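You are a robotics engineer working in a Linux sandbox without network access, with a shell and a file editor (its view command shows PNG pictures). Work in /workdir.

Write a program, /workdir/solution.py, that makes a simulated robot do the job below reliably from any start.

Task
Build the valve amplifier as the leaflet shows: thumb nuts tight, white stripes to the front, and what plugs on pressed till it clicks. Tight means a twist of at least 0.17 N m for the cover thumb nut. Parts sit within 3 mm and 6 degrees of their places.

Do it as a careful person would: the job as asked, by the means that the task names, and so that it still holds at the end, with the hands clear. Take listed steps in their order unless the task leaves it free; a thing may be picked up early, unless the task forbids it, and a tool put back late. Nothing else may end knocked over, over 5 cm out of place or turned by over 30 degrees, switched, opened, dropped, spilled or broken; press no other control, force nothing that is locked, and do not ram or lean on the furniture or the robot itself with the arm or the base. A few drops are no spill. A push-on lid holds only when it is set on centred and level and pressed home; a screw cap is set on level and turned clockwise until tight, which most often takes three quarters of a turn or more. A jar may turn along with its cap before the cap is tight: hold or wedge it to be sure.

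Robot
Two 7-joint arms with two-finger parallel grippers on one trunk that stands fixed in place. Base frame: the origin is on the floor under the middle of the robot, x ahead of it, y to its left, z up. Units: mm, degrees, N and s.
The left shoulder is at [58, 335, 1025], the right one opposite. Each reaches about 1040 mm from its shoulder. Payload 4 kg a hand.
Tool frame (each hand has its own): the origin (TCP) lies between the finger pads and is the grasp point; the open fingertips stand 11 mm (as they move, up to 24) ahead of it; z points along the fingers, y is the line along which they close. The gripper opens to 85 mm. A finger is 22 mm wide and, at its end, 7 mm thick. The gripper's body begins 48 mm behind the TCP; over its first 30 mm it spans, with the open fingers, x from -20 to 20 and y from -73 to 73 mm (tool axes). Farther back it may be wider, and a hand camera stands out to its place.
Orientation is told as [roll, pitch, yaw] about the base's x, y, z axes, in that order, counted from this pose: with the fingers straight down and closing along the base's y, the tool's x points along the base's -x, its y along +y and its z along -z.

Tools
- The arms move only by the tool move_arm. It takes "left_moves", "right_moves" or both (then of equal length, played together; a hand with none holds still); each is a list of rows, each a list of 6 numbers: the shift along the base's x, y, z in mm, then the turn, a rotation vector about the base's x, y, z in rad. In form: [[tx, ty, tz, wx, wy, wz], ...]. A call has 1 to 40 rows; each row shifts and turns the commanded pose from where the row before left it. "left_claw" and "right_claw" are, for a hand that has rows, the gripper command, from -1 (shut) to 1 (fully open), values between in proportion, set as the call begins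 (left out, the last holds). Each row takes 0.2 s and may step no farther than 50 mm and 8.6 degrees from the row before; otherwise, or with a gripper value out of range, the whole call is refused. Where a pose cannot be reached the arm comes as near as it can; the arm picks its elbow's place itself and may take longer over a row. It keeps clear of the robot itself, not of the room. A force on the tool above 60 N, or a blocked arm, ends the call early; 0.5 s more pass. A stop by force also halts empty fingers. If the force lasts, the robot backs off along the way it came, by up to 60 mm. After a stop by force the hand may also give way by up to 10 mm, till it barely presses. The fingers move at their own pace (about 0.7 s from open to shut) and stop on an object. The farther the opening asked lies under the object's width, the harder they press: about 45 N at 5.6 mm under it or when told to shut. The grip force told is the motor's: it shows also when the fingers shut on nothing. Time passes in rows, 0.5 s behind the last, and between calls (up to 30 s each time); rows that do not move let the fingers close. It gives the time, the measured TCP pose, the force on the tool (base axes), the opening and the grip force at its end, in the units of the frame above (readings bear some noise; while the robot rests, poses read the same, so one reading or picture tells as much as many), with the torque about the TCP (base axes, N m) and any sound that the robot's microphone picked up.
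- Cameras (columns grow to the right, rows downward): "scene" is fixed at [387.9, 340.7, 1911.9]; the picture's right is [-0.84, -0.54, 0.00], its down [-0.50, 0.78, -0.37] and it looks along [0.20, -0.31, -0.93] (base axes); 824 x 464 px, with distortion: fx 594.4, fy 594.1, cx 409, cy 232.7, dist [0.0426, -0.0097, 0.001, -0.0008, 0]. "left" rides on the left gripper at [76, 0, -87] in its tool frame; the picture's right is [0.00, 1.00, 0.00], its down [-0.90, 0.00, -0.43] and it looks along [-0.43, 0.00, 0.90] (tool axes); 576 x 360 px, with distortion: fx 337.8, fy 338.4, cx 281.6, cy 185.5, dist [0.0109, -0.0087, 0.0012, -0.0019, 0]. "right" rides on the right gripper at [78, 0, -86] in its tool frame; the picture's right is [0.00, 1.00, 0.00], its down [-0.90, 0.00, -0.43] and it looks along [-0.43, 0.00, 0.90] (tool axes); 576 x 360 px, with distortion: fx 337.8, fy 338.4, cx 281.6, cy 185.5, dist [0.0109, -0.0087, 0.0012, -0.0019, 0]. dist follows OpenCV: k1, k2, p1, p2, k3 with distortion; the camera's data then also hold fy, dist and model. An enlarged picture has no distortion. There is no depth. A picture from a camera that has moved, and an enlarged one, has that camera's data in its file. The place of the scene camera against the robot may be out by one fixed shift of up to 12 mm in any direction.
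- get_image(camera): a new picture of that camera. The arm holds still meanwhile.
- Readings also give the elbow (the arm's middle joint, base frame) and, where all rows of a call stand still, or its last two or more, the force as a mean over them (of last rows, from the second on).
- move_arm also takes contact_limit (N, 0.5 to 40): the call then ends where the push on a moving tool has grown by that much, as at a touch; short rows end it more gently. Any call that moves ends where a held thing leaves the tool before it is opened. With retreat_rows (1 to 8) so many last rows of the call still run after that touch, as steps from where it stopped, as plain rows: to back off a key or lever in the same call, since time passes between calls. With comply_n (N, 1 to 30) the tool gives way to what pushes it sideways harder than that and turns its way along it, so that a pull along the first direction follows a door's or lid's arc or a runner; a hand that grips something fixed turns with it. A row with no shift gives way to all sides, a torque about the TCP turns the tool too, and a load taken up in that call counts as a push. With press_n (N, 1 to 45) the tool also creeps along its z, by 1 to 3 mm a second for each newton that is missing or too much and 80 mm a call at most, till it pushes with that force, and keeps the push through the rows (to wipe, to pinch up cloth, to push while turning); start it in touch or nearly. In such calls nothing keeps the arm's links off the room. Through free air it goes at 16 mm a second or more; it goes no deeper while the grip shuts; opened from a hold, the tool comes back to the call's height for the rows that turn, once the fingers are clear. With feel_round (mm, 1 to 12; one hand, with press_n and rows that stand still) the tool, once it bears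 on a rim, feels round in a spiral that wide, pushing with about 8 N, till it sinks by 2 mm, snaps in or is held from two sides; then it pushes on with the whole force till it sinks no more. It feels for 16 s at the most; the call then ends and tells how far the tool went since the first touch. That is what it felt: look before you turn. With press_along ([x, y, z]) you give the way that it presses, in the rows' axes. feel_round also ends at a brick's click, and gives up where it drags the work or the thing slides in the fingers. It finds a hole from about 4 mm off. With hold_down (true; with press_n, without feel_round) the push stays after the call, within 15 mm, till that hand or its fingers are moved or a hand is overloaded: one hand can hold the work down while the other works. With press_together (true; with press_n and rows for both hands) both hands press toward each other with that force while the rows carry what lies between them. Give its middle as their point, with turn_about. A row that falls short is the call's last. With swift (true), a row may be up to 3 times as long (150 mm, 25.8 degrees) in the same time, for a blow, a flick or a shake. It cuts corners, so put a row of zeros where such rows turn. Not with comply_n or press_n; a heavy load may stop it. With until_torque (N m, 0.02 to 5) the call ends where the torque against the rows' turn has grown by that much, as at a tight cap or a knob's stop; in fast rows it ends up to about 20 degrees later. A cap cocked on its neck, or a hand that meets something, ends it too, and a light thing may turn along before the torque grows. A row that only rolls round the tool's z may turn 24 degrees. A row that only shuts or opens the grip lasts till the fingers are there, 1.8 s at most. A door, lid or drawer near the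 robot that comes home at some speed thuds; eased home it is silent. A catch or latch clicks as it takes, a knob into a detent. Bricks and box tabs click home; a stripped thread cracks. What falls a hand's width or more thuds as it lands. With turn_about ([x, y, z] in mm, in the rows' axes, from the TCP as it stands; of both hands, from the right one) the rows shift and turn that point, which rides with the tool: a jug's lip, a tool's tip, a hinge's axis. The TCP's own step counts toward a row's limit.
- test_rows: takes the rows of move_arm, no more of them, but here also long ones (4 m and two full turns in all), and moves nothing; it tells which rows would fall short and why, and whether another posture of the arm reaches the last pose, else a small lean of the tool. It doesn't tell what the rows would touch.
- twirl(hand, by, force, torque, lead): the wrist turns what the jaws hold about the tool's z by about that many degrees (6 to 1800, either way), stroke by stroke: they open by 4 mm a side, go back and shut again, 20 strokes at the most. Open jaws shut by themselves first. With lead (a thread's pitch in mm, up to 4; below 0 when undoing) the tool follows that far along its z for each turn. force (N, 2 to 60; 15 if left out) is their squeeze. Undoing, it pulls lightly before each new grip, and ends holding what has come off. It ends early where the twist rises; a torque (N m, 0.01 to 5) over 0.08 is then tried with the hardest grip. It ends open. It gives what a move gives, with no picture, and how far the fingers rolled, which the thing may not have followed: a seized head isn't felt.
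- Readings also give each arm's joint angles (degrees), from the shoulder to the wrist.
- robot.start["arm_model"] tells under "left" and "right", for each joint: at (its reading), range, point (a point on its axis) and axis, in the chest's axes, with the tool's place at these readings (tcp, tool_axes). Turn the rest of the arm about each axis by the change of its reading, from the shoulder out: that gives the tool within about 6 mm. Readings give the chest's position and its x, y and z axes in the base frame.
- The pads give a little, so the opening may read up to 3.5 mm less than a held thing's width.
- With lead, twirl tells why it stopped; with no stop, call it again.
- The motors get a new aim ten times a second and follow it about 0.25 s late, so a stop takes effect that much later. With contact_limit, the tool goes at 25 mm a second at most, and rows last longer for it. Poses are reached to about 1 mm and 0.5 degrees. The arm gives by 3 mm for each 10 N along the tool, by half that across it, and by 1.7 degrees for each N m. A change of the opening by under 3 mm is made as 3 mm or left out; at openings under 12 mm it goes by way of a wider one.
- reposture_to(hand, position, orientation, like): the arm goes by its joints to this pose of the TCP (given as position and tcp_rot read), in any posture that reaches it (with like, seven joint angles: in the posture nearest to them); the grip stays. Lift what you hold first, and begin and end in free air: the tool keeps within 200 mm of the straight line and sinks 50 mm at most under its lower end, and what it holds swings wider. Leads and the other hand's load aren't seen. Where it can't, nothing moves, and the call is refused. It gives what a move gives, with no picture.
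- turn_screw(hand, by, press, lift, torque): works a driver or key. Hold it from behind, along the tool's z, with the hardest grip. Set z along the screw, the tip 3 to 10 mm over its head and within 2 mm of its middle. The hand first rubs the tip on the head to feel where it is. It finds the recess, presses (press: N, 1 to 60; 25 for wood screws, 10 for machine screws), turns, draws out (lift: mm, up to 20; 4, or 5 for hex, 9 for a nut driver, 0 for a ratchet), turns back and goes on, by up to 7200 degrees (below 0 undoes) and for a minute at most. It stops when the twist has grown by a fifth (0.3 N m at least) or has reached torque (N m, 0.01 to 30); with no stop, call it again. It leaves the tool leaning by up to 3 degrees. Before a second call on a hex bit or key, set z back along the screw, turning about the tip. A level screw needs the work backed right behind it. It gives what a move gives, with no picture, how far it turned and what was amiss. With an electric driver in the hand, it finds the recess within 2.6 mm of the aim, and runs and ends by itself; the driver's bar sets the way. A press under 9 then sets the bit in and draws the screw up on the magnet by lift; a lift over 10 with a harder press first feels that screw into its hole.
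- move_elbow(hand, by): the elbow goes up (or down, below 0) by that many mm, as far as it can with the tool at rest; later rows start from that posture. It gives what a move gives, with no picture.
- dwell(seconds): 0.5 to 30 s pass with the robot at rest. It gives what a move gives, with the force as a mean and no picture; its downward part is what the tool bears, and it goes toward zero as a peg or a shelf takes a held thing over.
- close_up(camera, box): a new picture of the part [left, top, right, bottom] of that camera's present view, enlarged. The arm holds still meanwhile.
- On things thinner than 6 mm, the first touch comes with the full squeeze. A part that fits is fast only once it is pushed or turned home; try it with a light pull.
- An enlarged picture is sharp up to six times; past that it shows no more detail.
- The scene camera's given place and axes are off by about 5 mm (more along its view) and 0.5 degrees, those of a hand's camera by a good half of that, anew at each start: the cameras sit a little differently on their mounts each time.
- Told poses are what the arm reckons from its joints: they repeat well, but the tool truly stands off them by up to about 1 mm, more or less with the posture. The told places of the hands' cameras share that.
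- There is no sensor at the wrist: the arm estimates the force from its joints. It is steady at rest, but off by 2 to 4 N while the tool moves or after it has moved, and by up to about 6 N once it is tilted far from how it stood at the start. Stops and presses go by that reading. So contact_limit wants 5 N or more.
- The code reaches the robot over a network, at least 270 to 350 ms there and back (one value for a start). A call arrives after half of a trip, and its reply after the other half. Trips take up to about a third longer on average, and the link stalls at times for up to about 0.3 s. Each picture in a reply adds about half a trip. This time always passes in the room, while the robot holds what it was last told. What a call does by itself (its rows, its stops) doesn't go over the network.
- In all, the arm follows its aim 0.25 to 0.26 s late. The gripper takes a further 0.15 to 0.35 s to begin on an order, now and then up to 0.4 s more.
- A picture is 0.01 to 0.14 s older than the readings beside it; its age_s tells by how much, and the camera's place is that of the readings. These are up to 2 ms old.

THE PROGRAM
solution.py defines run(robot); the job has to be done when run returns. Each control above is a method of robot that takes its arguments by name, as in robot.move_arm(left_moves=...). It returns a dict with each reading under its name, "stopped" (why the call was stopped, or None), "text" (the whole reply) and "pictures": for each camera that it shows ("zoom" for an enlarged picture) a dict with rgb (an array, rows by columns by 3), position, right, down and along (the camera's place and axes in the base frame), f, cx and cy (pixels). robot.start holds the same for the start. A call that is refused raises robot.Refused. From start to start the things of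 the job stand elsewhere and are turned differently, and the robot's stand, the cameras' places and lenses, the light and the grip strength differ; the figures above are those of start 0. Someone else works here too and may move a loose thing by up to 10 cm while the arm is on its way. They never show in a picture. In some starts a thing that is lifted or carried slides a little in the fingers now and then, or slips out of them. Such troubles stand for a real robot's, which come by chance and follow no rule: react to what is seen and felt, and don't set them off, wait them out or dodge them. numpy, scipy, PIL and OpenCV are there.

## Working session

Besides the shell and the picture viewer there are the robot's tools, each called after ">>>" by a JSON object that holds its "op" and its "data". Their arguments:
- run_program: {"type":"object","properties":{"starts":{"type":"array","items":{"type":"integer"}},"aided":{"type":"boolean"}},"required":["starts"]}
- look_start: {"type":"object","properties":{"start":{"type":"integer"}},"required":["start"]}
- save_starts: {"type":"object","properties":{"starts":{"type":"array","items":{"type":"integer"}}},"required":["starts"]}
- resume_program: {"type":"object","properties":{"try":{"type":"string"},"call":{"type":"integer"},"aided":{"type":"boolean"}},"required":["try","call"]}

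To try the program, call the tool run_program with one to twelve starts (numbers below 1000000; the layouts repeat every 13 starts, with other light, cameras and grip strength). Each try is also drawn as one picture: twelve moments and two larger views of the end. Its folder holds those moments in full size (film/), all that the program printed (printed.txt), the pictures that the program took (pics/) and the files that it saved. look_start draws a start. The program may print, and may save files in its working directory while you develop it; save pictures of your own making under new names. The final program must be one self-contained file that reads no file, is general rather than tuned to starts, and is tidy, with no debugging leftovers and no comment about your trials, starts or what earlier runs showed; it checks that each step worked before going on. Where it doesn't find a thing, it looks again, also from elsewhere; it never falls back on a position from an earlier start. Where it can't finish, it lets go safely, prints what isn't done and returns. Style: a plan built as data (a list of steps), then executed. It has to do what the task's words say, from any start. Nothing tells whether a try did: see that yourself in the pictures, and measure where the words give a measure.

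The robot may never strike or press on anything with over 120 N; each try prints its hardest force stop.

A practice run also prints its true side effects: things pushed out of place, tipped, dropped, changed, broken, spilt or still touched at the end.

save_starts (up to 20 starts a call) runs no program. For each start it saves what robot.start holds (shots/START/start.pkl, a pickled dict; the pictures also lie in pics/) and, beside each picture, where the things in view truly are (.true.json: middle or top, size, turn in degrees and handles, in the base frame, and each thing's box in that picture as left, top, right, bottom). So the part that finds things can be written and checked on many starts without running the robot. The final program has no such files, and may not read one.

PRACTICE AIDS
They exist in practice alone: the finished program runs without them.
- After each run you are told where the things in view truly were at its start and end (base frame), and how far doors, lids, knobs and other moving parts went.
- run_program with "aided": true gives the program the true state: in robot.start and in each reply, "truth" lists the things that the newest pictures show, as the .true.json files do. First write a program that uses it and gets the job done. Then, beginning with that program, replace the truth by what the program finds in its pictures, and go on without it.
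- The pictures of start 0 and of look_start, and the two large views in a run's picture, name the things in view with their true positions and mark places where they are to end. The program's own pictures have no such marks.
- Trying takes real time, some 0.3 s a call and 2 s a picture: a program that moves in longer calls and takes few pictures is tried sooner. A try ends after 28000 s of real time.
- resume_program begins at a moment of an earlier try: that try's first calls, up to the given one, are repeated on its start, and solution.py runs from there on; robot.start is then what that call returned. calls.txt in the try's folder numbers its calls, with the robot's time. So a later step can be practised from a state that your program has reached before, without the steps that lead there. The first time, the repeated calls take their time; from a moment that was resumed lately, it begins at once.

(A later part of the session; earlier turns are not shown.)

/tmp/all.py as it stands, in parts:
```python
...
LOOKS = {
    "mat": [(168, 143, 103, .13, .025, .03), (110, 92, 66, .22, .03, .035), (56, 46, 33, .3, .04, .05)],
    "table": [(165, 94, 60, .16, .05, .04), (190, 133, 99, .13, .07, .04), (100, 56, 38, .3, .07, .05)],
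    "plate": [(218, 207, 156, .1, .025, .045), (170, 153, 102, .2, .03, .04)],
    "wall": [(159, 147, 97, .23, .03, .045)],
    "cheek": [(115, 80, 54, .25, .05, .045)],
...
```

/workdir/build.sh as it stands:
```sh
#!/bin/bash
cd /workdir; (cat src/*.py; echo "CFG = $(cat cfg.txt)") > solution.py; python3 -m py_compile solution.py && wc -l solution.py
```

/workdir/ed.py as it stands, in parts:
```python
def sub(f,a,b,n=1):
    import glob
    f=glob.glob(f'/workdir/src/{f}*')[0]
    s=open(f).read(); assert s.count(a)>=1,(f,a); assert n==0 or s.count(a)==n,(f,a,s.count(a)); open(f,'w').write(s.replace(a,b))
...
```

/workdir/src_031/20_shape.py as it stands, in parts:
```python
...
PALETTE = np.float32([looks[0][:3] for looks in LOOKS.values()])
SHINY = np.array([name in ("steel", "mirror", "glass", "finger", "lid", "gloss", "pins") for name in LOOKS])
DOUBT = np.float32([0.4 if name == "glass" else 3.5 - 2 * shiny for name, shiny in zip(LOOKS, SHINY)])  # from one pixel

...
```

```bash
cd /workdir; cat src/62_job.py
```

```text
# ---------------------------------------------------------------------------
# The job
# ---------------------------------------------------------------------------

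TIGHT = 0.25  # N m: the twist that a thumb nut has to stand twice running, with a reserve over what is asked


class Job(Workplace):
    def choose(self, kind, seat):
        """The next move toward getting a thing of this kind onto the seat."""
        best = NO_MOVE
        things = sorted(self.loose(kind), key=lambda thing: (distance(thing.pose, seat.pose) > 25, not thing.upright,
                                                            not thing.read, distance(thing.pose, seat.pose)))
        things = things[:1] if things and distance(things[0].pose, seat.pose) <= 25 else things
        for thing in things:
            best = min(best, self.planner.next_move(thing, seat), key=lambda move: move.cost)
            if best.cost < 16:
                return best
        if best.cost == np.inf or best.margin < 3:
            for thing in things if best is NO_MOVE else [best.thing]:
                clearing = self.planner.clearing_move(thing)
                if clearing.cost < np.inf:
                    return clearing
        for thing in things if best.cost == np.inf else ():
            best = min(best, self.planner.rescue(thing), key=lambda move: move.cost)
        if best.cost == np.inf:
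            for thing in things:
                self.nudge(thing)
                self.miss(thing)
            raise Trouble(f"no {kind.name} can be gripped" if things else f"no {kind.name} was found")
        return best

    def nudge(self, thing):
        """Draws a thing that can't be gripped toward where it can."""
        self.study(thing)
        if thing not in self.scene.things or not (plan := self.planner.nudge(thing)):
            return
        hand, tool, way = plan
        log('nudge', hand.name, thing.middle, round(lean(thing.pose)), 180 - round(lean(tool)), way)  #DEV
        self.hover(hand, tool, 0)
        hand.creep(raised(tool, 8))
        if hand.move(raised(tool, -10), step=2, contact_limit=7)["stopped"]:
            hand.push(9)
            hand.move(shift(way) @ hand.aim, step=4, press_n=9, press_along=[0, 0, -1])
            thing.pose = shift(way) @ thing.pose
        hand.rise(50)

    def room(self, thing, tool, width):
        return margins(tool[None], np.array([width]), self.terrain(thing))[0]

    def approach(self, kind, seat):
        """Plans a move and brings the hand over its thing, till a look from there bears the plan out."""
        studied = None
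        for _ in range(7):
            if not self.loose(kind):
                self.hunt(kind)
            move = self.choose(kind, seat)
            thing, hand, before = move.thing, move.hand, move.thing.pose
            informed = thing.read or move.place is not seat
            log('plan', thing.kind.name, thing.middle, round(lean(thing.pose)), hand.name, round(move.cost, 1), 'margin', move.margin, 'w', move.width, 'tilts', 180 - round(lean(thing.pose @ move.grasp)), 180 - round(lean(move.goal @ move.grasp)), 'to', move.goal[:3, 3], round(lean(move.goal)), move.place is seat)  #DEV
            if not thing.read and (move.place is seat if thing.kind.plug else thing.lying and lean(move.goal) < 45):
                self.study(studied := thing)
                continue
            self.hover(hand, thing.pose @ move.grasp, opening_for(move.width, move.margin), then=move.goal @ move.grasp)
            view = hand.picture(around(thing.middle, thing.shape.radius + 35))
            seen = shows_well(view, thing, self.scene.bodies(thing), 0.45)
            if seen and thing not in review(self.scene, [view], thing):
                hand.mishaps.append(hand.aim)
                self.miss(thing)
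                continue
            if seen and thing.kind.shape is KNOB and thing.upright:
                seen = read_stripe(view, thing, self.scene.bodies(thing))
            if not seen and thing is not studied:
                self.study(studied := thing)
            elif informed and angle_between(before, thing.pose) < 8:
                if self.room(thing, thing.pose @ move.grasp, move.width) >= min(move.margin, 5):
                    return move
        raise Trouble(f"the {kind.name} could not be made out")

    def close_on(self, hand, thing, grasp, width):
        """Comes down around a thing and grips it. Gives it as a load."""
        tool = thing.pose @ grasp
        hand.move(raised(tool, hand.aim[2, 3] - tool[2, 3]))
        if not hand.creep(tool):
            raise Trouble(f"the fingers met something on the way down to a {thing.kind.name}")
        view = hand.picture(around(thing.middle, thing.shape.radius + 8))
        shape, others = self.scene.ensemble(thing)
        fit = fit_edges([view], Body(shape, thing.pose), belief((1.5, 1.5, 0.7), (1, 1, 2)), others, (2.5, 1.5, 0.8), 1.5)
        share, likeness = sighting(view, thing, self.scene.bodies(thing))
        log('at grasp', round(fit.support, 2), fit.count, round(likeness, 1), motion(thing.pose, fit.pose, thing.middle) * [1, 1, 1, 57, 57, 57], 'hand off', apply(inverse(fit.pose @ grasp), hand.aim[:3, 3]))  #DEV
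        if share > 0.3 and fit.support < (0.3 if likeness > -0.5 else 0.6):
            raise Trouble(f"the {thing.kind.name} is no longer between the fingers")
        thing.pose = fit.pose if fit.support > 0.45 else thing.pose
        if distance(hand.aim, thing.pose @ grasp) > 1.3:
            hand.creep(pose(hand.aim[:3, :3], (thing.pose @ grasp)[:3, 3]))
        hand.grip(0)
        load = Load(hand, thing, squared(thing.kind, inverse(thing.pose) @ hand.aim), width)
        if not load.gripped:
            raise Trouble(f"the fingers did not close on the {thing.kind.name}")
        return load

    def pick(self, move):
        """Grips the thing of a move and lifts it."""
        thing, hand = move.thing, move.hand
        load = self.close_on(hand, thing, move.grasp, move.width)
        start = hand.aim
        for height, options in ((22, {}), (44, {"comply_n": 4})):  # what has clicked on takes a straight pull
            if hand.move(raised(start, height), step=11, **options)["stopped"]:
                break
            if hand.pose[2, 3] > start[2, 3] + 12:
                self.scene.things.remove(thing)
                self.load = load
                return
        else:
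            hand.move(start, step=11, contact_limit=30)
        thing.pulls += load.gripped
        raise Trouble(f"the {thing.kind.name} did not come up")

    def line_up(self, place, goal):
        """Looks at the held thing and its place, and moves it to just over it. Gives how far it was off."""
        load, hand, thing = self.load, self.load.hand, self.load.thing
        thing.pose = hand.aim @ inverse(load.grasp)
        view = hand.picture(np.vstack([around(thing.middle, thing.shape.radius), around(goal[:3, 3], 62)]))
        thing.pose = hand.aim @ inverse(load.grasp)
        load.confirm()
        if place.holder is self.scene.chassis:
            self.confirm_chassis(view, thing)
        elif place.holder:
            fit = self.scene.fit(place.holder, [view], extra=[thing])
            log('holder', round(fit.support, 2), fit.count, fit.pose[:3, 3] - place.holder.pose[:3, 3])  #DEV
            if fit.support > 0.45 and fit.count > 10:
                place.holder.pose = pose(place.holder.pose[:3, :3], fit.pose[:3, 3])
        backdrop = [body for body in self.scene.bodies() if body is not self.scene.table]  # foreign things lie on that
        fit = fit_held([view, *self.witness(place)], thing, backdrop)
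        share, likeness = sighting(view, Body(thing.shape, fit.pose), backdrop)
        if fit.support < 0.3 and likeness < 1 and share > 0.1:
            raise Trouble(f"the {thing.kind.name} is not between the fingers as it was")
        thing.pose = fit.pose
        if thing.kind.shape is KNOB and thing.upright:
            read_stripe(view, thing, self.scene.bodies())
        load.grasp, goal = inverse(thing.pose) @ hand.aim, place.now(goal)
        tool, height = goal @ load.grasp, place.entry + 4
        off = max(np.linalg.norm(apply(goal, z * Z)[:2] - apply(thing.pose, z * Z)[:2]) for z in (thing.shape.low[2], 20))
        log('line up', thing.pose[:3, 3] - goal[:3, 3], round(angle_between(thing.pose, goal), 1), round(off, 2))  #DEV
        if not self.room(thing, raised(tool, place.home + 1), load.width):
            raise Trouble(f"the {thing.kind.name} sits badly between the fingers")
        level = raised(tool, max(hand.aim[2, 3] - tool[2, 3], height))
        if not hand.creep(level, raised(tool, height)):
            raise Trouble(f"the {thing.kind.name} met something on its way")
        return off

    def height(self, goal):
        """How high the held thing is over its goal."""
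        return self.load.hand.pose[2, 3] - (goal @ self.load.grasp)[2, 3]

    def lower(self, place, goal):
        """Lowers the held thing till it touches, and tells whether it went into its place."""
        for _ in range(2):
            self.load.hand.move(raised(goal @ self.load.grasp, place.home - 4), step=2 + place.entry // 20, contact_limit=7)
            self.load.confirm()
            log('lowered', round(self.height(goal), 1))  #DEV
            if self.height(goal) < place.gate:
                return True
        return not place.holder

    def feel(self, place, goal):
        """Feels round for the place, on whose rim the held thing stands. Gives the goal where it sank, or None."""
        hand = self.load.hand
        hand.push(9, feel_round=4)
        self.load.confirm()
        log('felt', round(self.height(goal), 1), (hand.pose - goal @ self.load.grasp)[:2, 3])  #DEV
        found = shift(*(hand.pose - goal @ self.load.grasp)[:2, 3], 0) @ goal
        return found if self.height(goal) < place.entry - 3 and self.lower(place, found) else None

    def trued(self, place):
        """Whether the held thing, let in but not yet pressed, has its stripe to the front. It may have turned on its way.

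        Unless a camera shows that a plug has, the hand lets go, looks at it from the front and grips it again."""
        load, hand, thing = self.load, self.load.hand, self.load.thing
        if self.link.clicked or not thing.kind.striped:
            return True
        thing.pose, others = hand.pose @ inverse(load.grasp), self.scene.bodies()
        view = hand.picture(around(thing.middle, thing.shape.radius + 8))
        if not thing.kind.plug:
            read_stripe(view, thing, others)
            load.grasp = inverse(thing.pose) @ hand.aim
            log('trued knob', round(place.twist(thing.pose), 1))  #DEV
            return abs(place.twist(thing.pose)) < 3
        for view in [view, *self.witness(place)]:
            prior = belief((2, 2, 0.3), (1, 1, 0.1), view.pose[:3, :3])
            T, _ = side_stripe(view, thing.kind.shape, fit_edges([view], thing, prior, others, (1.5, 1, 0.6), 1.0).pose, others)
            log('trued', T is not None and round(place.twist(T), 1))  #DEV
            if T is not None and abs(place.twist(T)) < 2.5:
                return True
        tool, opening = hand.aim, self.let_go(thing.pose)
        straight = self.check(hand, thing, place, 3)
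        self.hover(hand, tool, opening)
        load.grasp = self.close_on(hand, thing, inverse(thing.pose) @ tool, load.width).grasp
        self.scene.things.remove(thing)
        self.load = load
        return straight

    def press(self):
        """Presses the held thing home, harder and harder, and tells whether it clicked."""
        hand = self.load.hand
        for force in (28, 37, 45):
            if not self.link.clicked:
                self.load.confirm()
                hand.push(force, comply_n=3)  # the arm's own side push would roll the thing between the pads
        if not self.link.clicked and hand.reading("force")[2] > 30:
            hand.move(raised(hand.aim, -7), step=2)
        return self.link.clicked

    def put(self, place, planned):
        """Carries the held thing to its place, lets it in, and presses it home if it is to click. Gives its pose."""
        load, hand = self.load, self.load.hand
        tool = place.now(planned) @ load.grasp
        self.go(hand, raised(tool, max(place.entry + 15, self.terrain().headroom([tool], load.points)[0])))
        for _ in range(3):
            for look in range(3 if place.holder else 1):
                if self.line_up(place, planned) < 0.9 and look:
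                    break
            self.link.clicked = False
            reached = goal = place.now(planned)
            if not self.lower(place, goal):
                reached = self.feel(place, goal) if -6.5 < self.height(goal) - place.entry < 4 else None
            if reached is not None and (not place.clicks or self.trued(place) and self.press()):
                return reached
            hand.ease_off()
            if not hand.rise(max(place.entry + 8 - self.height(goal), 12)):
                return goal  # only its place can hold it down
        raise Trouble(f"the {load.thing.kind.name} did not go into its place")

    def let_go(self, goal):
        """Opens the fingers and draws the hand up. The thing stays at the goal. Gives the opening."""
        hand, thing, width = self.load.hand, self.load.thing, self.load.width
        hand.ease_off()
        opening = opening_for(width, max(self.room(thing, hand.pose, width), 2))
        hand.grip(opening)
        self.load, thing.pose = None, goal
        self.scene.things.append(thing)
        hand.rise(max(25, self.terrain().headroom([hand.aim], gripper_points(opening))[0]))
        return opening

    def check(self, hand, thing, place, slack=4.5):
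        """Whether a thing sits in its place, turned by less than the slack. It takes two looks to find that it doesn't."""
        twists = []
        for bearing in (None, 0, 35, -35):
            if bearing is not None:
                front = direction(heading(-self.scene.chassis.pose[:3, 1]) + bearing, 32)
                if not (hand := self.look_from(apply(thing.pose, 20 * Z), front, 260)):
                    continue
            view, others = hand.picture(around(thing.middle, thing.shape.radius + 35)), self.scene.bodies(thing)
            self.confirm_chassis(view)
            fit = fit_edges([view], thing, belief(1.5, (1.5, 1.5, 3)), others, (2.5, 1.5, 0.8), 1.5)
            level = twist(np.r_[0, 0, 0, swing(fit.pose[:3, 2], Z)], apply(fit.pose, thing.shape.middle)) @ fit.pose
            T = find_stripe(view, thing.kind.shape, level, others) if thing.kind.striped else level
            off = np.linalg.norm((level - place.now(place.pose))[:2, 3])
            log('check', thing.kind.name, T is not None, round(fit.support, 2), fit.count, (level - place.now(place.pose))[:3, 3], round(lean(fit.pose), 1), T is not None and round(wrap(place.twist(T), thing.kind.period), 1))  #DEV
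            sits = fit.support > 0.35 and off < 3 and lean(fit.pose) < 5
            if T is not None and fit.support > 0.35:
                twists.append(wrap(place.twist(T), thing.kind.period) * (thing.kind.period > 15))
                thing.pose = thing.pose @ turn(Z, thing.kind.striped * (np.mean(twists) - place.twist(thing.pose)))
                sits = sits and abs(np.mean(twists)) < slack + len(twists) - 1
                if sits or len(twists) > 1:
                    return sits
        return sits and thing.kind.plug and not twists  # a plug's key has let it in only the right way round

    def mount(self, kind, seat):
        """Makes the next move toward having a thing of this kind on the seat. Tells whether it now sits there."""
        place = Place(self.scene.chassis.pose @ seat, self.scene.chassis, kind.entry, kind.gate, kind.home, kind.clicks)
        for thing in self.loose(kind):
            if thing.pulls > 1 and distance(thing.pose, place.pose) < 8:
                print(f"not done well: a {kind.name} may sit askew, and does not come off again")
                thing.mounted = True
                return True
        if not (thing := self.scene.seated(seat)):
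            move = self.approach(kind, place)
            self.pick(move)
            thing, goal = move.thing, self.put(move.place, move.goal)
            self.let_go(raised(goal, 0 if self.link.clicked else move.place.home))
            thing.mounted = move.place is place and self.link.clicked == kind.clicks
            thing.detours += move.place is not place
        thing.mounted = thing.mounted and self.check(self.hand_near(thing), thing, place)
        thing.stripe_seen = thing.stripe_seen and (thing.mounted or not thing.kind.plug)
        return thing.mounted

    def hand_near(self, thing):
        """A hand whose camera is at a thing."""
        hand = min(self.hands, key=lambda hand: distance(hand.pose, thing.pose))
        return hand if hand.sees(thing.middle, 350) else self.look_from(thing.middle, direction(180, 15), 260) or hand

    def tighten(self, kind, seat):
        """Turns the thumb nut on this seat clockwise, stroke by stroke. Tells whether it is tight."""
        if not (nut := self.scene.seated(seat)):
            self.mount(kind, seat)
            return False
        hand, hold, first, sweep = self.planner.strokes(nut, self.scene.chassis.pose @ seat)
        log('strokes', hand.name, 180 - round(lean(hold)), first, sweep)  #DEV

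        def tool(yaw, height):
            return shift(apply(self.scene.chassis.pose @ seat, height * Z)) @ turn(Z, yaw) @ hold

        def arc(start, end, height, pace=22):
            return [tool(yaw, height) for yaw in np.linspace(start, end, int(abs(end - start) / pace) + 2)[1:]]

        yaw, twists = first - sweep / 2, [0]
        self.use(hand)
        self.go(hand, tool(yaw, 40), HALF_OPEN)
        view = hand.picture(around(nut.middle, 70))
        self.confirm_chassis(view)
        if sighting(view, nut, self.scene.bodies(nut))[1] < 0:
            nut.mounted = False
            raise Trouble("a thumb nut is not on its stud")
        hand.move(tool(yaw, 40))
        hand.creep(tool(yaw, 1.5))
        for _ in range(32):
            hand.follow(arc(yaw, first, 1.5), swift=True)
            if hand.off(tool(first, 1.5), 3.5):
                raise Trouble("the hand did not get round a thumb nut")
            hand.grip(0)
            if hand.width < 18:
                raise Trouble("the fingers did not close on a thumb nut")
            gently = twists[-1] > TIGHT  # a brisk stroke on a tight nut would slip off it and drag the chassis
            yaw = first - (min(sweep - 5, 45) if gently else sweep - 5)
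            if hand.follow(arc(first, yaw, 0.5, 4 if gently else 22), swift=not gently, until_torque=0.55)["stopped"]:
                yaw = yaw - 5 + (heading(hand.pose[:3, 1]) - heading(tool(yaw, 0)[:3, 1]) + 20) % 360 - 20
                hand.follow([tool(yaw, 0.5)] * 3)
            held = hand.reading("wrist_torque")[2]  # the joints' friction is in this, and stays when the fingers open
            hand.grip(HALF_OPEN)
            twists.append(held - hand.reading("wrist_torque")[2])
            log('stroke', round(first - yaw), held, round(twists[-1], 2))  #DEV
            if min(twists[-2:]) > TIGHT:
                nut.pose = self.scene.chassis.pose @ seat
                return hand.rise(40)
        raise Trouble("a thumb nut did not get tight")

    def recover(self):
        """After a trouble: frees the hands, sets down what one still holds, and looks for what got lost."""
        load = self.load
        self.link.call("dwell", seconds=1.5)
        for hand in self.hands:
            hand.aim = hand.pose
            hand.mishaps.append(hand.aim)
            hand.ease_off()
            if hand.reading("grasp_force") > 8 and not (load and load.hand is hand):
                hand.grip(max(hand.width + 14, HALF_OPEN))
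        if not load:
            return
        hand, thing = load.hand, load.thing
        load.troubles += 1
        thing.stripe_seen = False
        if load.gripped and not hand.rise(20):
            return self.let_go(hand.pose @ inverse(load.grasp))
        if load.gripped and load.troubles < 3 and (way := self.planner.way_down(hand, thing, load.grasp, load.width)):
            return self.let_go(self.put(*way))
        thing.pose = hand.pose @ inverse(load.grasp)
        if hand.width > 2.5:
            spots = self.planner.roomy_spots(thing, self.terrain()) if load.troubles < 6 else []
            poses = [shift(spot + 60 * Z - thing.middle) @ hand.pose for spot in spots]
            if poses := [T for T in poses if hand.arm.postures([T])[1].max() > 12]:
                over = poses[load.troubles // 4 % len(poses)]
                self.go(hand, raised(over, self.terrain().headroom([over], load.points)[0]))
            hand.move(raised(hand.aim, -200), step=5, contact_limit=7)
            thing.pose = hand.pose @ inverse(load.grasp)
        hand.grip(min(max(hand.width, load.width) + 12, 85))
        self.load = None
        hand.rise(60)
        self.hunt(thing.kind, np.r_[thing.middle[:2], self.scene.floor(thing.middle[None]) + 10])

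    def attempt(self, action, *arguments):
        """What the action gives, or None after a trouble."""
        try:
            if self.troubled:
                self.recover()
            self.troubled = False
            return action(self, *arguments)
        except (Trouble, ValueError) as trouble:
            log(traceback.format_exc() if isinstance(trouble, ValueError) else '')  #DEV
            print(f"  {trouble}")
            self.troubled = True

    def carry_out(self, step):
        """Tries a step till it is done, and tells whether it is."""
        for hand in self.hands:
            hand.mishaps.clear()
        return any(self.attempt(step.action, *step.arguments) for _ in range(step.tries))

    def withdraw(self):
        """Takes both hands clear of the work."""
        for hand in sorted(self.hands, key=lambda hand: hand.parked):
            self.park(hand)
        return True


@dataclass
class Step:
    name: str
    action: object  # a method of the job that tells whether the step is done
    arguments: tuple = ()
    tries: int = 20


def make_plan():
    """The steps of the leaflet, in its order."""
    plan = [Step("find the chassis and the parts", Job.survey, tries=3)]
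    for kind in KINDS.values():
        for number, seat in enumerate(kind.seats, 1):
            plan.append(Step(f"put on {kind.name} {number}", Job.mount, (kind, seat)))
            if kind.shape is NUT:
                plan.append(Step(f"tighten {kind.name} {number}", Job.tighten, (kind, seat), tries=6))
    return plan


def run(robot):
    job, plan = Job(robot), make_plan()
    plan = begin(job, plan)  #DEV
    for number, step in enumerate(plan):
        if not job.carry_out(step):
            print("FAILED", step.name); DEV['failed'] = DEV.get('failed', 0) + 1  #DEV
            if DEV['failed'] < 2: continue  #DEV
            print("not done:", ", ".join(left.name for left in plan[number:]))
            break
        print("done:", step.name)
        checkpoint(job, plan[number + 1:])  #DEV
    if not job.carry_out(Step("take the hands clear", Job.withdraw, tries=8)):
        print("not done: take the hands clear")
```

```bash
cd /workdir; cat src/57_plan.py src/90_dev.py
```

```text
# ---------------------------------------------------------------------------
# Planning: with which hand and grasp, and by way of which resting places
# ---------------------------------------------------------------------------

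AZIMUTHS = np.array([turn(Z, yaw) for yaw in range(0, 360, 15)])
TILTS = (0, 10, 20, 30, 38, 45, 52, 60, 75, 90, 105, 120, 135, 150, 165, 180)
MARGINS = {1.5: 12.0, 3: 5.0, 5: 1.5, 9: 0.0}  # free room around the hand, and what it costs to have no more
MOVE_COST = 10.0
HALF_OPEN = 40


@dataclass(eq=False)
class Holds:
    """Ways to hold a thing: the tool's pose in its frame, its width between the fingers, and a cost."""
    poses: np.ndarray
    widths: np.ndarray
    costs: np.ndarray


def fingers_at(height, depth, tilt, width):
    """The tool's pose with the middle of its fingertips at this height, and this far past a thing's axis."""
    return tool_pose((depth * np.sign(tilt), 0, height), 0, tilt) @ shift(0, 0, -fingertip(width))


@functools.lru_cache(maxsize=None)
def holds_of(kind, scant=False):
    """The holds across a part's axis that have a good line of contact and keep the rest of the hand off it.

    Scant holds, which may also be by the pins or by the two ends, only do to lift a lying part out of a tight spot."""
    shape, found = kind.shape.plain, []
    axis = np.outer(np.arange(shape.low[2], shape.high[2], 0.5) + 0.25, Z)
    radii = 5000 - shape.trace(5000 * Y, unit(axis - 5000 * Y))[0]
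    length, lowest = shape.high[2], 2.5 + (0 if kind.plug else shape.low[2])
    heights = np.arange(shape.low[2] - 6, length + 8, 3.0) if scant else np.arange(lowest, length, 6.0 if length > 30 else 2.0)
    for tilt in sorted({sign * tilt for tilt in (range(45, 136, 15) if scant else TILTS) for sign in (1, -1)} - {-180}):
        sine, cosine = np.abs([np.sin(np.radians(tilt)), np.cos(np.radians(tilt))])
        deepest = min(12 * sine, kind.radius - 1.7 - 11 * cosine)  # a lying thing has the ground behind it
        depths = deepest - 2.2 * np.arange(5 if scant else 3) if sine > 0.45 else [6 * sine]
        for depth, height in itertools.product(depths, heights):
            spots = apply(inverse(fingers_at(height, depth, tilt, 0) @ shift(0, 0, fingertip(0))), axis)
            inset = np.minimum(11 - np.abs(spots[:, 0]), 19 - np.abs(spots[:, 2] + 19))
            covered = radii * (inset > 0.5)
            width, touching = round(2 * covered.max()), covered > covered.max() - 0.7
            contact, T = 0.5 * touching.sum(), fingers_at(height, depth, tilt, width)
            bare_pins = kind.plug and width < 1.6 * kind.radius
            firm = contact >= 5 if scant else contact >= min(0.28 * length, 12) and not bare_pins
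            if width > 5 and firm and inset[touching].max() > 2.2:
                if shape.gap(apply(T, gripper_points(width + 3))).min() > -0.2:
                    shallow = max(5 - inset[touching].max(), 0) + 1.5 * max(8.5 - contact, 0)
                    found.append((T, width, 5 * (1 - min(contact / min(length, 22), 1)) + shallow + 4 * (width < 10)))
    if scant and (width := round(length - shape.low[2])) < 76:
        found += [(pose(np.c_[Y, Z, X], shape.middle) @ shift(0, 0, depth - fingertip(width)), width, 9 - depth / 2)
                  for depth in (4, 7, 10)]
    return Holds(*map(np.array, zip(*found)))


def opening_for(width, margin):
    return int(min(width + 2 * min(margin + 1, 8), 85))


@functools.lru_cache(maxsize=None)
def closing_points(width, opening):
    """Points on the hand as it closes from an opening to a width."""
    closed = gripper_points(width)
    return np.vstack([gripper_points(opening), closed[closed[:, 2] > fingertip(width) - 4]])


def margins(tools, widths, terrain):
    """The free room around the hand at each of these poses; 0 where there is too little."""
    free = np.zeros(len(tools))
    for width in np.unique(widths):
        left = np.flatnonzero(widths == width)
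        for margin in MARGINS:
            points = closing_points(int(width), opening_for(width, margin))
            for some in (points[::9], points):
                left = left[~terrain.depth(carried(tools[left], some), margin).any(1)]
            free[left] = margin
    return free


@dataclass(eq=False)
class Place:
    """Where a thing is or may go: its pose, and what takes it there (the chassis, a ring, or just the ground)."""
    pose: np.ndarray
    holder: Body = None
    entry: float = 0.0
    gate: float = 5.0
    home: float = 0.0
    clicks: bool = False

    def __post_init__(self):
        self.holder_was = self.holder and self.holder.pose

    def now(self, T):
        """A pose that was planned here, taken along to where the holder has since been seen."""
        return self.holder.pose @ inverse(self.holder_was) @ T if self.holder else T

    def twist(self, T):
        """By how many degrees a pose is turned against this place."""
        return heading((inverse(self.now(self.pose)) @ T)[:3, 0])


class Access:
    """What it costs to hold a thing at a place, by hand, hold and azimuth."""

    def __init__(self, hands, kind, holds, place, terrain, steepest=61):
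        self.place, self.frame = place, place.pose
        if 45 < lean(place.pose) < 135 and kind.shape is not COVER:  # a round thing on its side: begin with level jaws
            self.frame = place.pose @ turn(Z, heading(place.pose[2, :2]))
        self.tools = shift(place.home * Z) @ self.frame @ AZIMUTHS @ holds.poses[:, None]
        tilt = np.degrees(np.arccos(np.clip(-self.tools[..., 2, 2], -1, 1)))
        slope = np.degrees(np.arcsin(np.minimum(np.abs(self.tools[..., 2, 1]), 1)))
        across = np.abs(self.tools[..., :3, 1] @ place.pose[:3, :2]).max(-1)
        hold, azimuth = np.nonzero((tilt < steepest) & (slope < 25) & ((across > 0.999) | (kind.shape is not COVER)))
        self.margins = np.zeros(tilt.shape)
        self.margins[hold, azimuth] = margins(self.tools[hold, azimuth], holds.widths[hold], terrain)
        free = self.margins > 0
        camera = np.degrees(np.arccos(np.clip(self.tools[..., 2, :3] @ unit(hands[0].mount[:3, 3]), -1, 1)))
        cost = np.interp(self.margins, list(MARGINS), list(MARGINS.values())) + holds.costs[:, None] / 2
        cost += (tilt / 25) ** 2 + (slope / 12) ** 2 + (np.maximum(camera - 62, 0) / 12) ** 2
        sight = np.linspace(hands[0].mount[:3, 3], 8 * Z, 40)
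        cost[free] += 4 * terrain.depth(carried(shift((place.entry + 4) * Z) @ self.tools[free], sight), 1.5).any(1)
        if place.clicks:  # the hand follows what it presses home, and may slide on past it
            pressed = shift(-(place.home + 3.5) * Z) @ self.tools[free]
            cost[free] += 15 * (margins(pressed, holds.widths[free.nonzero()[0]], terrain) == 0)
        self.costs = np.full((len(hands), *tilt.shape), np.inf)
        for costs, hand in zip(self.costs, hands) if free.any() else ():
            ease = hand.arm.postures(shift(50 * Z) @ self.tools[free])[1].max((0, 2))
            costs[free] = np.where(ease > 8, cost[free] + np.maximum(28 - ease, 0) / 4 + hand.dread(self.tools[free]), np.inf)
        self.least = self.costs.min(2)

    def step_cost(self, other):
        return (self.least + other.least).min() + MOVE_COST

    def turned_costs(self, other):
        """What a step to the other place, which it must reach unturned, costs for each turn that the thing has here."""
        return np.array([(self.costs + np.roll(other.costs, k, 2)).min() for k in range(len(AZIMUTHS))]) + MOVE_COST


@dataclass(eq=False)
class Move:
    """One pick and place."""
    cost: float
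    thing: Thing
    hand: Hand
    grasp: np.ndarray  # the tool's pose in the thing's frame
    width: int
    margin: float  # free room at the pick
    place: Place
    goal: np.ndarray  # the thing's pose there


NO_MOVE = Move(np.inf, *[None] * 7)


class Planner:
    def __init__(self, scene, hands):
        self.scene, self.hands = scene, hands
        self.nudges = []  # from where and which way things have been drawn

    def roomy_spots(self, thing, terrain):
        """The points of the mat, or of the table beside it, that have the most room and are handy for a thing."""
        scene, spots = self.scene, []
        room = np.minimum(CELL * ndimage.distance_transform_edt((terrain.things == 0) & scene.vacant), 75)
        way = np.linalg.norm((MAP_PLACES - [580, thing.middle[1]]) * [0.12, 0.04], axis=2)
        merit = (room > thing.shape.radius + 6) * (np.abs(scene.off_mat) > thing.shape.radius)
        merit = merit * (100 + room - way - 15 * (scene.off_mat > 0))
        while merit.max() > 0 and len(spots) < 6:
            spots.append(np.r_[MAP_PLACES.reshape(-1, 2)[merit.argmax()], scene.ground.flat[merit.argmax()]])
            merit[np.linalg.norm(MAP_PLACES - spots[-1][:2], axis=2) < 110] = 0
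        return spots

    def resting_places(self, thing, terrain):
        """The places where a thing can stand (a plug only in an empty ring), and those where it can lie."""
        scene, kind = self.scene, thing.kind
        holders = [other for other in scene.things if other.shape is (RING if kind.plug else FUSE_STAND)]
        others = [other for other in scene.things if other is not thing and other.kind.seats and other.upright]
        upright = [Place(holder.pose @ kind.standing(), holder, -kind.shape.low[2]) for holder in holders
                   if kind.shape.low[2] < 0 and all(distance(holder.pose, other.pose) > 30 for other in others)]
        spots = self.roomy_spots(thing, terrain)
        upright += [Place(shift(spot)) for spot in spots if kind.shape.low[2] == 0]
        return upright, [Place(shift(spot) @ kind.lying(yaw)) for spot in spots[:4] for yaw in range(0, 360, 90)]

    def best_move(self, thing, holds, source, target, afterwards):
        """The cheapest move between two accesses, with the arm's whole way tried out. It may cost no end.

        afterwards is the further cost, one for all or one for each turn with which the thing may arrive."""
        steps, head_start = np.arange(len(AZIMUTHS)), round(heading((inverse(source.frame) @ thing.pose)[:3, 0]) / 15)
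        afterwards = np.broadcast_to(afterwards, steps.shape)[(steps - steps[:, None] + head_start) % len(steps)]
        costs = source.costs[..., None] + target.costs[:, :, None] + afterwards
        for hand, cost in zip(self.hands, costs):
            to_pick = np.einsum("haij,ij->ha", source.tools[..., :3, :3], hand.aim[:3, :3])[..., None]
            to_place = np.einsum("haij,hbij->hab", source.tools[..., :3, :3], target.tools[..., :3, :3])
            cost += sum(np.arccos(np.clip((trace_ - 1) / 2, -1, 1)) for trace_ in (to_pick, to_place)) / 2 + hand.parked
        best = NO_MOVE
        for _ in range(10):
            number, hold, pick, put = np.unravel_index(costs.argmin(), costs.shape)
            cost, hand = costs[number, hold, pick, put], self.hands[number]
            if cost >= best.cost:
                break
            near = [np.arange(i - 1, i + 2) % len(AZIMUTHS) for i in (pick, put)]
            costs[number][np.ix_(np.arange(len(holds.poses)), *near)] += 4
            costs[number, hold, pick, put] = np.inf
            tools = source.tools[hold, pick], target.tools[hold, put]
            cost += hand.strain(*tools)
            if cost < best.cost:
                grasp = inverse(thing.pose) @ tools[0]
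                goal = shift(-target.place.home * Z) @ tools[1] @ inverse(grasp)
                best = Move(cost, thing, hand, grasp, int(holds.widths[hold]), source.margins[hold, pick], target.place, goal)
        return best

    def clearing_move(self, thing):
        """A move that takes a neighbour out of the way of a thing that can hardly be gripped."""
        def difficulty(absent, moved=()):
            terrain = self.scene.terrain(thing, *absent, extra=moved)
            return Access(self.hands, thing.kind, holds_of(thing.kind), Place(thing.pose), terrain).least.min()

        near = sorted((other for other in self.scene.things if other.kind.seats and not other.mounted and other is not thing),
                      key=lambda other: np.linalg.norm(other.middle - thing.middle))[:5]
        enough = min(difficulty(near) + 6, difficulty([]) - 3)
        for other in reversed(list(near)):
            if difficulty([one for one in near if one is not other]) < enough:
                near.remove(other)
        if difficulty(near) >= enough:
            return NO_MOVE
        moves = (self.next_move(other, None, lambda T: difficulty(near, [Body(other.shape, T)]) < enough + 2) for other in near)
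        return min(moves, key=lambda move: move.cost, default=NO_MOVE)

    def rescue(self, thing):
        """A move that takes a lying thing out of a tight spot by a scant hold, and lays it down in the open."""
        if not thing.lying or thing.kind.shape is COVER:
            return NO_MOVE
        holds = holds_of(thing.kind, scant=True)
        best = Access(self.hands, thing.kind, holds, Place(thing.pose), self.scene.terrain(thing)).least.min(0).argsort()[:12]
        return self.next_move(thing, None, lambda T: lean(T) > 45, Holds(holds.poses[best], holds.widths[best], holds.costs[best]))

    def next_move(self, thing, seat, allowed=lambda T: True, holds=None):
        """The first move of the cheapest way by which a thing gets to a seat, or (with no seat) just aside."""
        kind, holds, terrain = thing.kind, holds or holds_of(thing.kind), self.scene.terrain(thing)

        def access(place, steepest=61):
            return Access(self.hands, kind, holds, place, terrain, steepest)

        def onward(start, ways):
            return min((start.step_cost(rest) + cost for rest, cost in ways.items()), default=np.inf)

        source, best = access(Place(thing.pose)), NO_MOVE
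        if source.least.min() == np.inf:
            return best
        ends = {access(seat, 41 if kind.striped else 61): 0} if seat else {}
        if seat and (thing.upright or not kind.striped):
            wrong = thing.read * (15 * np.arange(len(AZIMUTHS)) % kind.period)
            best = self.best_move(thing, holds, source, *ends, np.where(wrong, np.inf, 0))
        if best.cost < 22 + 15 * thing.detours:
            return best
        upright, lying = ([place for place in places if allowed(place.pose)] for places in self.resting_places(thing, terrain))
        ways = {rest: onward(rest, ends) if seat else 0 for rest in map(access, upright)}
        if min(onward(source, ways) - 20, best.cost) > 28 + 15 * thing.detours:
            after = ways if kind.striped else ways | ends
            ways = ways | {rest: onward(rest, after) if seat else 25 for rest in map(access, lying)}
        aimed = seat and kind.striped and thing.read
        if thing.upright and not aimed:
            ways = {rest: cost for rest, cost in ways.items() if distance(rest.place.pose, thing.pose) > 30}
        for rest in sorted(ways, key=lambda rest: source.step_cost(rest) + ways[rest])[:3]:
            if source.step_cost(rest) + ways[rest] < best.cost + MOVE_COST:
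                afterwards = rest.turned_costs(*ends) if aimed and lean(rest.frame) < 45 else ways[rest]
                best = min(best, self.best_move(thing, holds, source, rest, afterwards), key=lambda move: move.cost)
        return best

    def free_way(self, thing, terrain):
        """The level shift that takes a thing, past its neighbours, to where it is best gripped."""
        scene, options = self.scene, [(np.inf, None)]
        core = thing.middle + 0.85 * (apply(thing.pose, thing.kind.shape.hull(4)) - thing.middle)
        touching, floor = np.sum(terrain.depth(core, 0) > 3), scene.floor(thing.middle)
        for yaw in range(0, 360, 45):
            along, cost = direction(heading(thing.pose[:3, 2]) + yaw, 90), np.inf
            stuck = sum(np.linalg.norm(spot - thing.middle) < 12 and tried @ along > 0.8 for spot, tried in self.nudges)
            for reach in [*range(8, 64, 8), *range(64, 200, 12)]:
                way, ahead = reach * along, thing.middle + (reach + 8) * along
                supported = scene.floor(ahead) > floor - 15 and scene.vacant[cells(ahead)]
                if not supported or np.sum(terrain.depth(core + way, 0) > 3) > touching + 3:
                    break
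                access = Access(self.hands, thing.kind, holds_of(thing.kind), Place(shift(way) @ thing.pose), terrain)
                short, cost = cost, access.least.min()
                options.append((min(cost, 120 - reach / 3) + min(short, 40) + reach / 6 + 40 * stuck + 15 * (yaw % 90 > 0), way))
        return min(options, key=lambda option: option[0])[1]

    def nudge(self, thing):
        """How shut fingers on top of a thing can draw it free: the hand, its pose there, and its stroke; or None."""
        terrain = self.scene.terrain(thing)
        if (way := self.free_way(thing, terrain)) is None:
            return None
        self.nudges.append((thing.middle, unit(way)))
        rolls = thing.lying and abs(unit(way) @ thing.pose[:3, 2]) < 0.8
        way = 22 * unit(way) if rolls else 1.3 * way  # it lags behind the fingers, and soon rolls from under them
        skin, options = apply(thing.pose, thing.kind.shape.hull(4)), []
        top = np.r_[thing.middle[:2], skin[np.linalg.norm((skin - thing.middle)[:, :2], axis=1) < 9, 2].max()]
        for tilt, aside in itertools.product(range(-45, 46, 15), (0, -3, 3, -6, 6)):
            T = tool_pose((0, 0, 0), heading(way), tilt)
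            tools = shift(top) @ AZIMUTHS @ T @ shift(10 * np.sign(T[2, 0].round(2)), aside, -fingertip(0))
            for share in np.linspace(0, 1, 9):
                tools = tools[~terrain.depth(carried(tools, gripper_points(0)) + share * way, 2).any(1)]
            for hand in self.hands if len(tools) else ():
                ease = np.min([hand.arm.postures(shift(end) @ tools)[1].max((0, 2)) for end in (50 * Z, way)], 0)
                tight = terrain.depth(carried(tools, gripper_points(0)), 5).any(1)
                costs = abs(tilt) / 5 + abs(aside) / 2 + 3 * tight + hand.parked
                options += [(cost + angle_between(hand.aim, tool) / 60, hand, tool)
                            for cost, tool in zip(costs[ease > 10], tools[ease > 10])]
        return (*min(options, key=lambda option: option[0])[1:], way) if options else None

    def way_down(self, hand, thing, grasp, width):
        """The resting place on which the hand can best set down what it holds, and the thing's pose there."""
        terrain = self.scene.terrain(thing)
        holds = Holds(grasp[None], np.array([width]), np.zeros(1))
        options = [(access.costs[0, 0, k] + 10 * (lean(place.pose) > 45) + angle_between(hand.aim, tool) / 30, place, tool)
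                   for places in self.resting_places(thing, terrain) for place in places
                   for access in [Access([hand], thing.kind, holds, place, terrain)] for k, tool in enumerate(access.tools[0])]
        cost, place, tool = min(options, key=lambda option: option[0], default=(np.inf, None, None))
        return (place, tool @ inverse(grasp)) if cost < np.inf else None

    def strokes(self, nut, seat):
        """How to turn a nut in long strokes: the hand, its pose on the nut at no yaw, the first yaw, and the sweep."""
        terrain, options = self.scene.terrain(nut), []
        for hand, tilt in itertools.product(self.hands, (0, -8, -15, -22, -30, -38)):
            sine = np.sin(np.radians(-tilt))
            hold = fingers_at(2 + 11 * sine, 13 * sine, tilt, 24)
            middle = heading(hand.arm.shoulder - seat[:3, 3])
            tools = np.array([shift(seat[:3, 3]) @ turn(Z, middle + yaw) @ hold for yaw in range(-150, 151, 10)])
            free = ~terrain.depth(carried(tools, closing_points(24, HALF_OPEN)), 3).any(1)
            postures, ease = hand.arm.postures([raised(tools[15], 40)])
            ease = ease.ravel() - np.abs(postures.reshape(-1, 7)[:, 6]) / 10
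            ends = []
            for way in (range(15, -1, -1), range(15, 31)):
                joints, reached = postures.reshape(-1, 7)[ease.argmax()], 15
                for index in way:
                    joints, least = hand.arm.follow(joints, [tools[index]])
                    if least < 16 or not free[index]:
                        break
                    reached = index
                ends.append(10 * (reached - 15))
            options.append((ends[1] - ends[0] + tilt, hand, hold, middle + ends[1], ends[1] - ends[0]))
        best = max(options, key=lambda option: option[0])
        if best[4] < 30:
            raise Trouble("a thumb nut is out of reach")
        return best[1:]


# DEV ONLY
import os, pickle, time, traceback
np.set_printoptions(precision=1, suppress=True, linewidth=400)
DEV = dict(job=None, calls=0, views=0, t=0.0, cpu=time.process_time(), file=None, only=None, t0=time.time(), limit=7000)
def log(*a):
    line = f"[{DEV['calls']} v{DEV['views']} {DEV['t']:.0f}s] " + ' '.join(str(x).replace('\n', '') for x in a)
    if DEV['job'] is None: return os.environ.get('V') and print(line)
    if DEV['file'] is None: DEV['file'] = open('log.txt', 'w')
    DEV['file'].write(line + '\n'); DEV['file'].flush()
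def note(link, name, arguments, reply):
    DEV['calls'] += 1; DEV['t'] = reply.get('time', DEV['t'])
    if time.time() - DEV['t0'] > DEV['limit']: log('OUT OF TIME'); raise SystemExit
    if 'truth' in reply: DEV['truth'] = reply['truth']
    heard = [l for l in reply['text'].splitlines() if l.startswith('heard')]
    if reply.get('stopped') or heard or name == 'reposture_to' or 'press_n' in arguments:
        n = 'left' if 'left_moves' in arguments or arguments.get('hand') == 'left' else 'right'
        extra = [l for l in reply['text'].splitlines() if not l.startswith(('left', 'right', 'time', 'chest', 'truth', 'heard', 'stop'))]
        log('  call', name, {k: v for k, v in arguments.items() if 'moves' not in k and k not in ('like', 'position', 'orientation')}, str(reply.get('stopped'))[:110], heard, reply.get(n + '_force'), reply.get(n + '_width'), str(extra)[:200])
def moved(h, poses, reply, options):
    extra = [l for l in reply['text'].splitlines() if not l.startswith(('left_', 'right_', 'time', 'chest', 'truth', 'heard', 'stop', 'left joints', 'right joints'))]
    log('    mv', h.name[0], len(poses) - 1, {k[-5:]: round(v, 2) if isinstance(v, float) else v for k, v in options.items()}, 'at', h.pose[:3, 3], 'err', h.pose[:3, 3] - poses[-1][:3, 3], round(angle_between(h.pose, poses[-1]), 1),
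        'F', h.reading('force'), 'Mz', h.reading('wrist_torque')[2], 'w', h.width, 'q', h.joints.round().astype(int), str(extra)[:200] if extra else '')
def freeze(job):
    S = job.scene
    tup = lambda t: (t.kind.name, t.pose, t.mounted, t.read)
    return dict(widths=[h.width for h in job.hands], hands=[(h.told_mount, h.mount, h.balance, h.aim, h.parked) for h in job.hands], chassis=S and S.chassis.pose, things=S and [tup(t) for t in S.things],
                load=job.load and (tup(job.load.thing), job.load.grasp, job.load.width))
def keep(hand, view):
    DEV['views'] += 1
    job = DEV['job']
    if job is None: return
    os.makedirs('v', exist_ok=True)
    pickle.dump(dict(call=DEV['calls'], hand=hand.name, jpg=cv2.imencode('.webp', np.clip(view.rgb, 0, 255).astype('u1'), [cv2.IMWRITE_WEBP_QUALITY, 96])[1], told=view.told, pose=view.pose, f=view.f, centre=view.centre,
                     tool=view.hands[0].pose, width=view.width, truth=DEV.get('truth'), **freeze(job)), open(f"v/{DEV['views']}.pkl", 'wb'))
def checkpoint(job, plan):
    log('== done; next:', plan[0].name if plan else None, 'cpu', round(time.process_time() - DEV['cpu']), 'real', round(time.time() - DEV['t0']))
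    S = job.scene
    if not os.path.exists('scene.pkl'):
        pickle.dump(({k: v for k, v in S.__dict__.items() if isinstance(v, np.ndarray)}, S.mat.shape.boxes, S.mat.pose, S.table.shape.boxes, S.table.pose), open('scene.pkl', 'wb'))
    pickle.dump(dict(left=len(plan), **freeze(job)), open(f"cp{DEV['calls']}.pkl", 'wb'))
def thaw(folder, state):
    S = Scene.__new__(Scene); arrays, mb, mp, tb, tp = pickle.load(open(folder + '/scene.pkl', 'rb')); S.__dict__.update(arrays)
    S.mat, S.table, S.chassis = Body(Shape(boxes=mb), mp), Body(Shape(boxes=tb), tp), Body(CHASSIS, state['chassis'])
    S.__dict__.setdefault('vacant', (S.off_mat < 190) & ~S.foreign & (S.leeway > 30))
    S.things = [Thing(KINDS[n].shape.plain, T, KINDS[n], m, read) for n, T, m, read in state['things']]
    return S
def begin(job, plan):
    DEV['job'] = job
    import builtins
    plain = builtins.print
    globals()['print'] = lambda *a: (log('PRINT', *a), plain(*a) if not str(a[0]).startswith('done') else None)
    cfg = CFG
    if cfg.get('resume') and job.link.robot.start['time'] > 1:
        folder, call = cfg['resume']; state = pickle.load(open(f'{folder}/cp{call}.pkl', 'rb'))
        job.scene = thaw(folder, state); job.planner = Planner(job.scene, job.hands); DEV['calls'] += call
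        for h, x in zip(job.hands, state['hands']): h.told_mount, h.mount, h.balance, h.aim, h.parked = x
        plan = plan[len(plan) - state['left']:]
    if cfg.get('only'): plan = [s for s in plan if s.name.startswith('find') or any(k in s.name for k in cfg['only'])]
    DEV['limit'] = cfg.get('limit', 7000)
    for s in plan: s.tries = min(s.tries, cfg.get('tries', 99))
    if cfg.get('steps'): plan = plan[:cfg['steps']]
    return plan
```

```bash
cd /workdir; cat ed.py; python3 - <<'E'
from ed import *
sub('20','''SHINY = np.array([name in ("steel", "mirror", "glass", "finger", "lid", "gloss", "pins") for name in LOOKS])
DOUBT = np.float32([0.4 if name == "glass" else 3.5 - 2 * shiny for name, shiny in zip(LOOKS, SHINY)])  # from one pixel''',
'''MIRRORING = ("steel", "mirror", "glass", "finger", "lid", "gloss", "pins")
SHINY = np.array([name in MIRRORING or "brass" in name for name in LOOKS])  # lighter or darker than what is behind
DOUBT = np.float32([0.4 if name == "glass" else 1.5 if name in MIRRORING else 3.5 for name in LOOKS])  # from one pixel''')
E
cat t94.py; cat both.sh
```

```text
def sub(f,a,b,n=1):
    import glob
    f=glob.glob(f'/workdir/src/{f}*')[0]
    s=open(f).read(); assert s.count(a)>=1,(f,a); assert n==0 or s.count(a)==n,(f,a,s.count(a)); open(f,'w').write(s.replace(a,b))
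def between(f,a,b,new):
    import glob
    f=glob.glob(f'/workdir/src/{f}*')[0]
    s=open(f).read(); i=s.index(a); j=s.index(b,i); open(f,'w').write(s[:i]+new+s[j:])
from vv import *
import re,glob
rows=[]
for f in sorted(glob.glob('runs/02[157]*/log.txt')+glob.glob('runs/031*/log.txt')):
    for l in open(f):
        m=re.search(r'v(\d+) \d+s\] review True thumb nut (\d+) \[([^]]*)\]',l)
        if m: rows.append((f[:-8],int(m[1]),int(m[2]),np.array(m[3].split(),float)))
base=SHINY.copy()
for folder,n,ln,p in rows:
    if ln<20 and n%3: continue
    v,S,held,d=get(folder,n)
    t=min((t for t in S.things if t.kind.name=='thumb nut'),key=lambda t:np.linalg.norm(t.middle-p))
    c=[x for x in d['truth'] or [] if 'nut' in x['name'] and np.linalg.norm(np.array(x['centre'])-p)<15]
    out=[]
    for var in range(2):
        SHINY[:]=base
        if var: SHINY[[MATERIAL['brass'],MATERIAL['brass side']]]=True
        fit=S.fit(t,[v],7.5); mid=apply(fit.pose,t.shape.middle)
        out.append(f"{fit.support:.2f} {fit.count:3d} {np.linalg.norm((mid-c[0]['centre'])[:2]) if c else -1:4.1f} lk {sighting(v,Body(t.shape,fit.pose),S.bodies(t))[1]:4.1f}")
    print(folder[5:],n,ln,c and c[0]['tilt'],' | '.join(out),flush=True)
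#!/bin/bash
export OMP_NUM_THREADS=1; cd /workdir
python3 $1 0 1 2 3 4 5 6 > /tmp/a.txt 2>&1 & python3 $1 7 8 9 10 11 12 > /tmp/b.txt 2>&1; wait; cat /tmp/a.txt /tmp/b.txt
```

```bash
cd /workdir; ./build.sh; sed -i 's/if var: SHINY.*/SHINY[[MATERIAL["brass"],MATERIAL["brass side"]]]=bool(var)/' t94.py; OMP_NUM_THREADS=1 timeout 500 python3 t94.py | head -50; nproc; free -g
```

```text
2780 solution.py
021_start143 21 0 0 0.56  37  1.7 lk  4.7 | 0.54  36  1.6 lk  4.7
021_start145 21 0 0 0.85  47  1.0 lk  4.9 | 0.85  46  1.0 lk  4.9
021_start145 27 0 0 0.65  44  1.3 lk  4.6 | 0.67  45  1.3 lk  4.6
021_start146 24 0 0 0.60  39  1.9 lk  3.6 | 0.71  47  1.9 lk  3.6
021_start147 27 0 0 0.90  46  0.7 lk  5.0 | 0.89  45  0.7 lk  5.0
021_start147 33 0 0 0.81  53  0.1 lk  4.8 | 0.65  42  0.1 lk  4.9
021_start148 21 0 0 0.90  46  0.9 lk  5.0 | 0.85  43  0.8 lk  5.0
021_start148 27 0 0 0.73  47  0.4 lk  4.8 | 0.74  48  0.4 lk  4.9
027_start150 33 0 0 0.55  43  0.7 lk  4.3 | 0.73  56  0.5 lk  4.4
027_start164 33 0 0 0.68  52  0.6 lk  4.7 | 0.78  61  0.9 lk  4.7
027_start165 33 0 0 0.74  49  0.4 lk  4.6 | 0.80  53  0.3 lk  4.6
027_start166 33 0 0 0.72  47  0.9 lk  4.7 | 0.71  46  0.9 lk  4.7
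027_start167 27 0 0 0.85  47  1.1 lk  4.9 | 0.85  46  1.1 lk  4.9
027_start168 27 0 0 0.84  43  0.8 lk  4.9 | 0.80  41  0.8 lk  4.9
031_start169 33 0 0 0.61  43  1.2 lk  3.3 | 0.62  44  1.2 lk  3.3
031_start170 33 0 0 0.68  47  0.7 lk  4.8 | 0.70  49  1.0 lk  4.8
031_start171 27 0 0 0.90  46  0.7 lk  4.9 | 0.90  46  0.7 lk  4.9
031_start172 39 180 180 0.70  62  0.5 lk  2.7 | 0.70  61  0.5 lk  2.7
031_start172 42 90 90 0.27  23  8.3 lk  0.5 | 0.64  53  0.8 lk  1.6
031_start172 44 90 90 0.43  33  6.3 lk  0.2 | 0.65  49  2.4 lk -0.0
031_start172 46 90 90 0.37  29  6.9 lk  0.1 | 0.66  50  2.1 lk  0.0
031_start172 48 89 90 0.23  18  4.7 lk  0.9 | 0.70  59  0.8 lk  1.9
031_start172 50 89 90 0.29  24  4.4 lk  2.7 | 0.68  41  0.4 lk  4.8
031_start172 52 180 90 0.23  20  1.4 lk  1.6 | 0.32  28  9.0 lk  0.8
031_start172 53 90 90 0.45  34  6.4 lk  0.2 | 0.67  51  2.3 lk -0.1
031_start172 55 89 90 0.23  19  4.3 lk  0.7 | 0.70  58  0.8 lk  1.6
031_start172 57 89 90 0.60  64  0.6 lk  2.8 | 0.57  60  0.8 lk  2.9
031_start172 60 89 90 0.39  33 11.0 lk -1.4 | 0.73  63  0.7 lk  2.2
031_start172 62 90 90 0.48  36  7.8 lk  0.5 | 0.63  48  1.8 lk  0.7
031_start172 64 89 90 0.36  27  8.8 lk  0.4 | 0.63  47  1.8 lk  0.6
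031_start172 67 90 90 0.30  26  7.1 lk -0.2 | 0.74  64  0.7 lk  2.4
031_start172 69 90 90 0.17  14  9.9 lk -0.2 | 0.74  63  0.6 lk  2.2
031_start172 71 90 90 0.32  24  8.2 lk  0.5 | 0.68  52  1.9 lk  0.7
031_start172 73 89 90 0.57  61  0.8 lk  2.9 | 0.63  67  1.0 lk  2.8
031_start172 76 90 90 0.35  27  8.7 lk  0.9 | 0.53  40  0.5 lk  2.1
031_start172 80 90 90 0.32  28  9.3 lk  0.1 | 0.58  50  0.5 lk  2.9
031_start173 27 0 0 0.84  43  0.5 lk  4.9 | 0.82  42  0.5 lk  4.9
031_start174 33 0 0 0.56  43  0.4 lk  4.6 | 0.58  45  0.4 lk  4.6
031_start177 33 0 0 0.60  46  0.7 lk  4.5 | 0.65  50  0.6 lk  4.5
2
               total        used        free      shared  buff/cache   available
Mem:               3           0           3           0           0           3
Swap:              0           0           0
```

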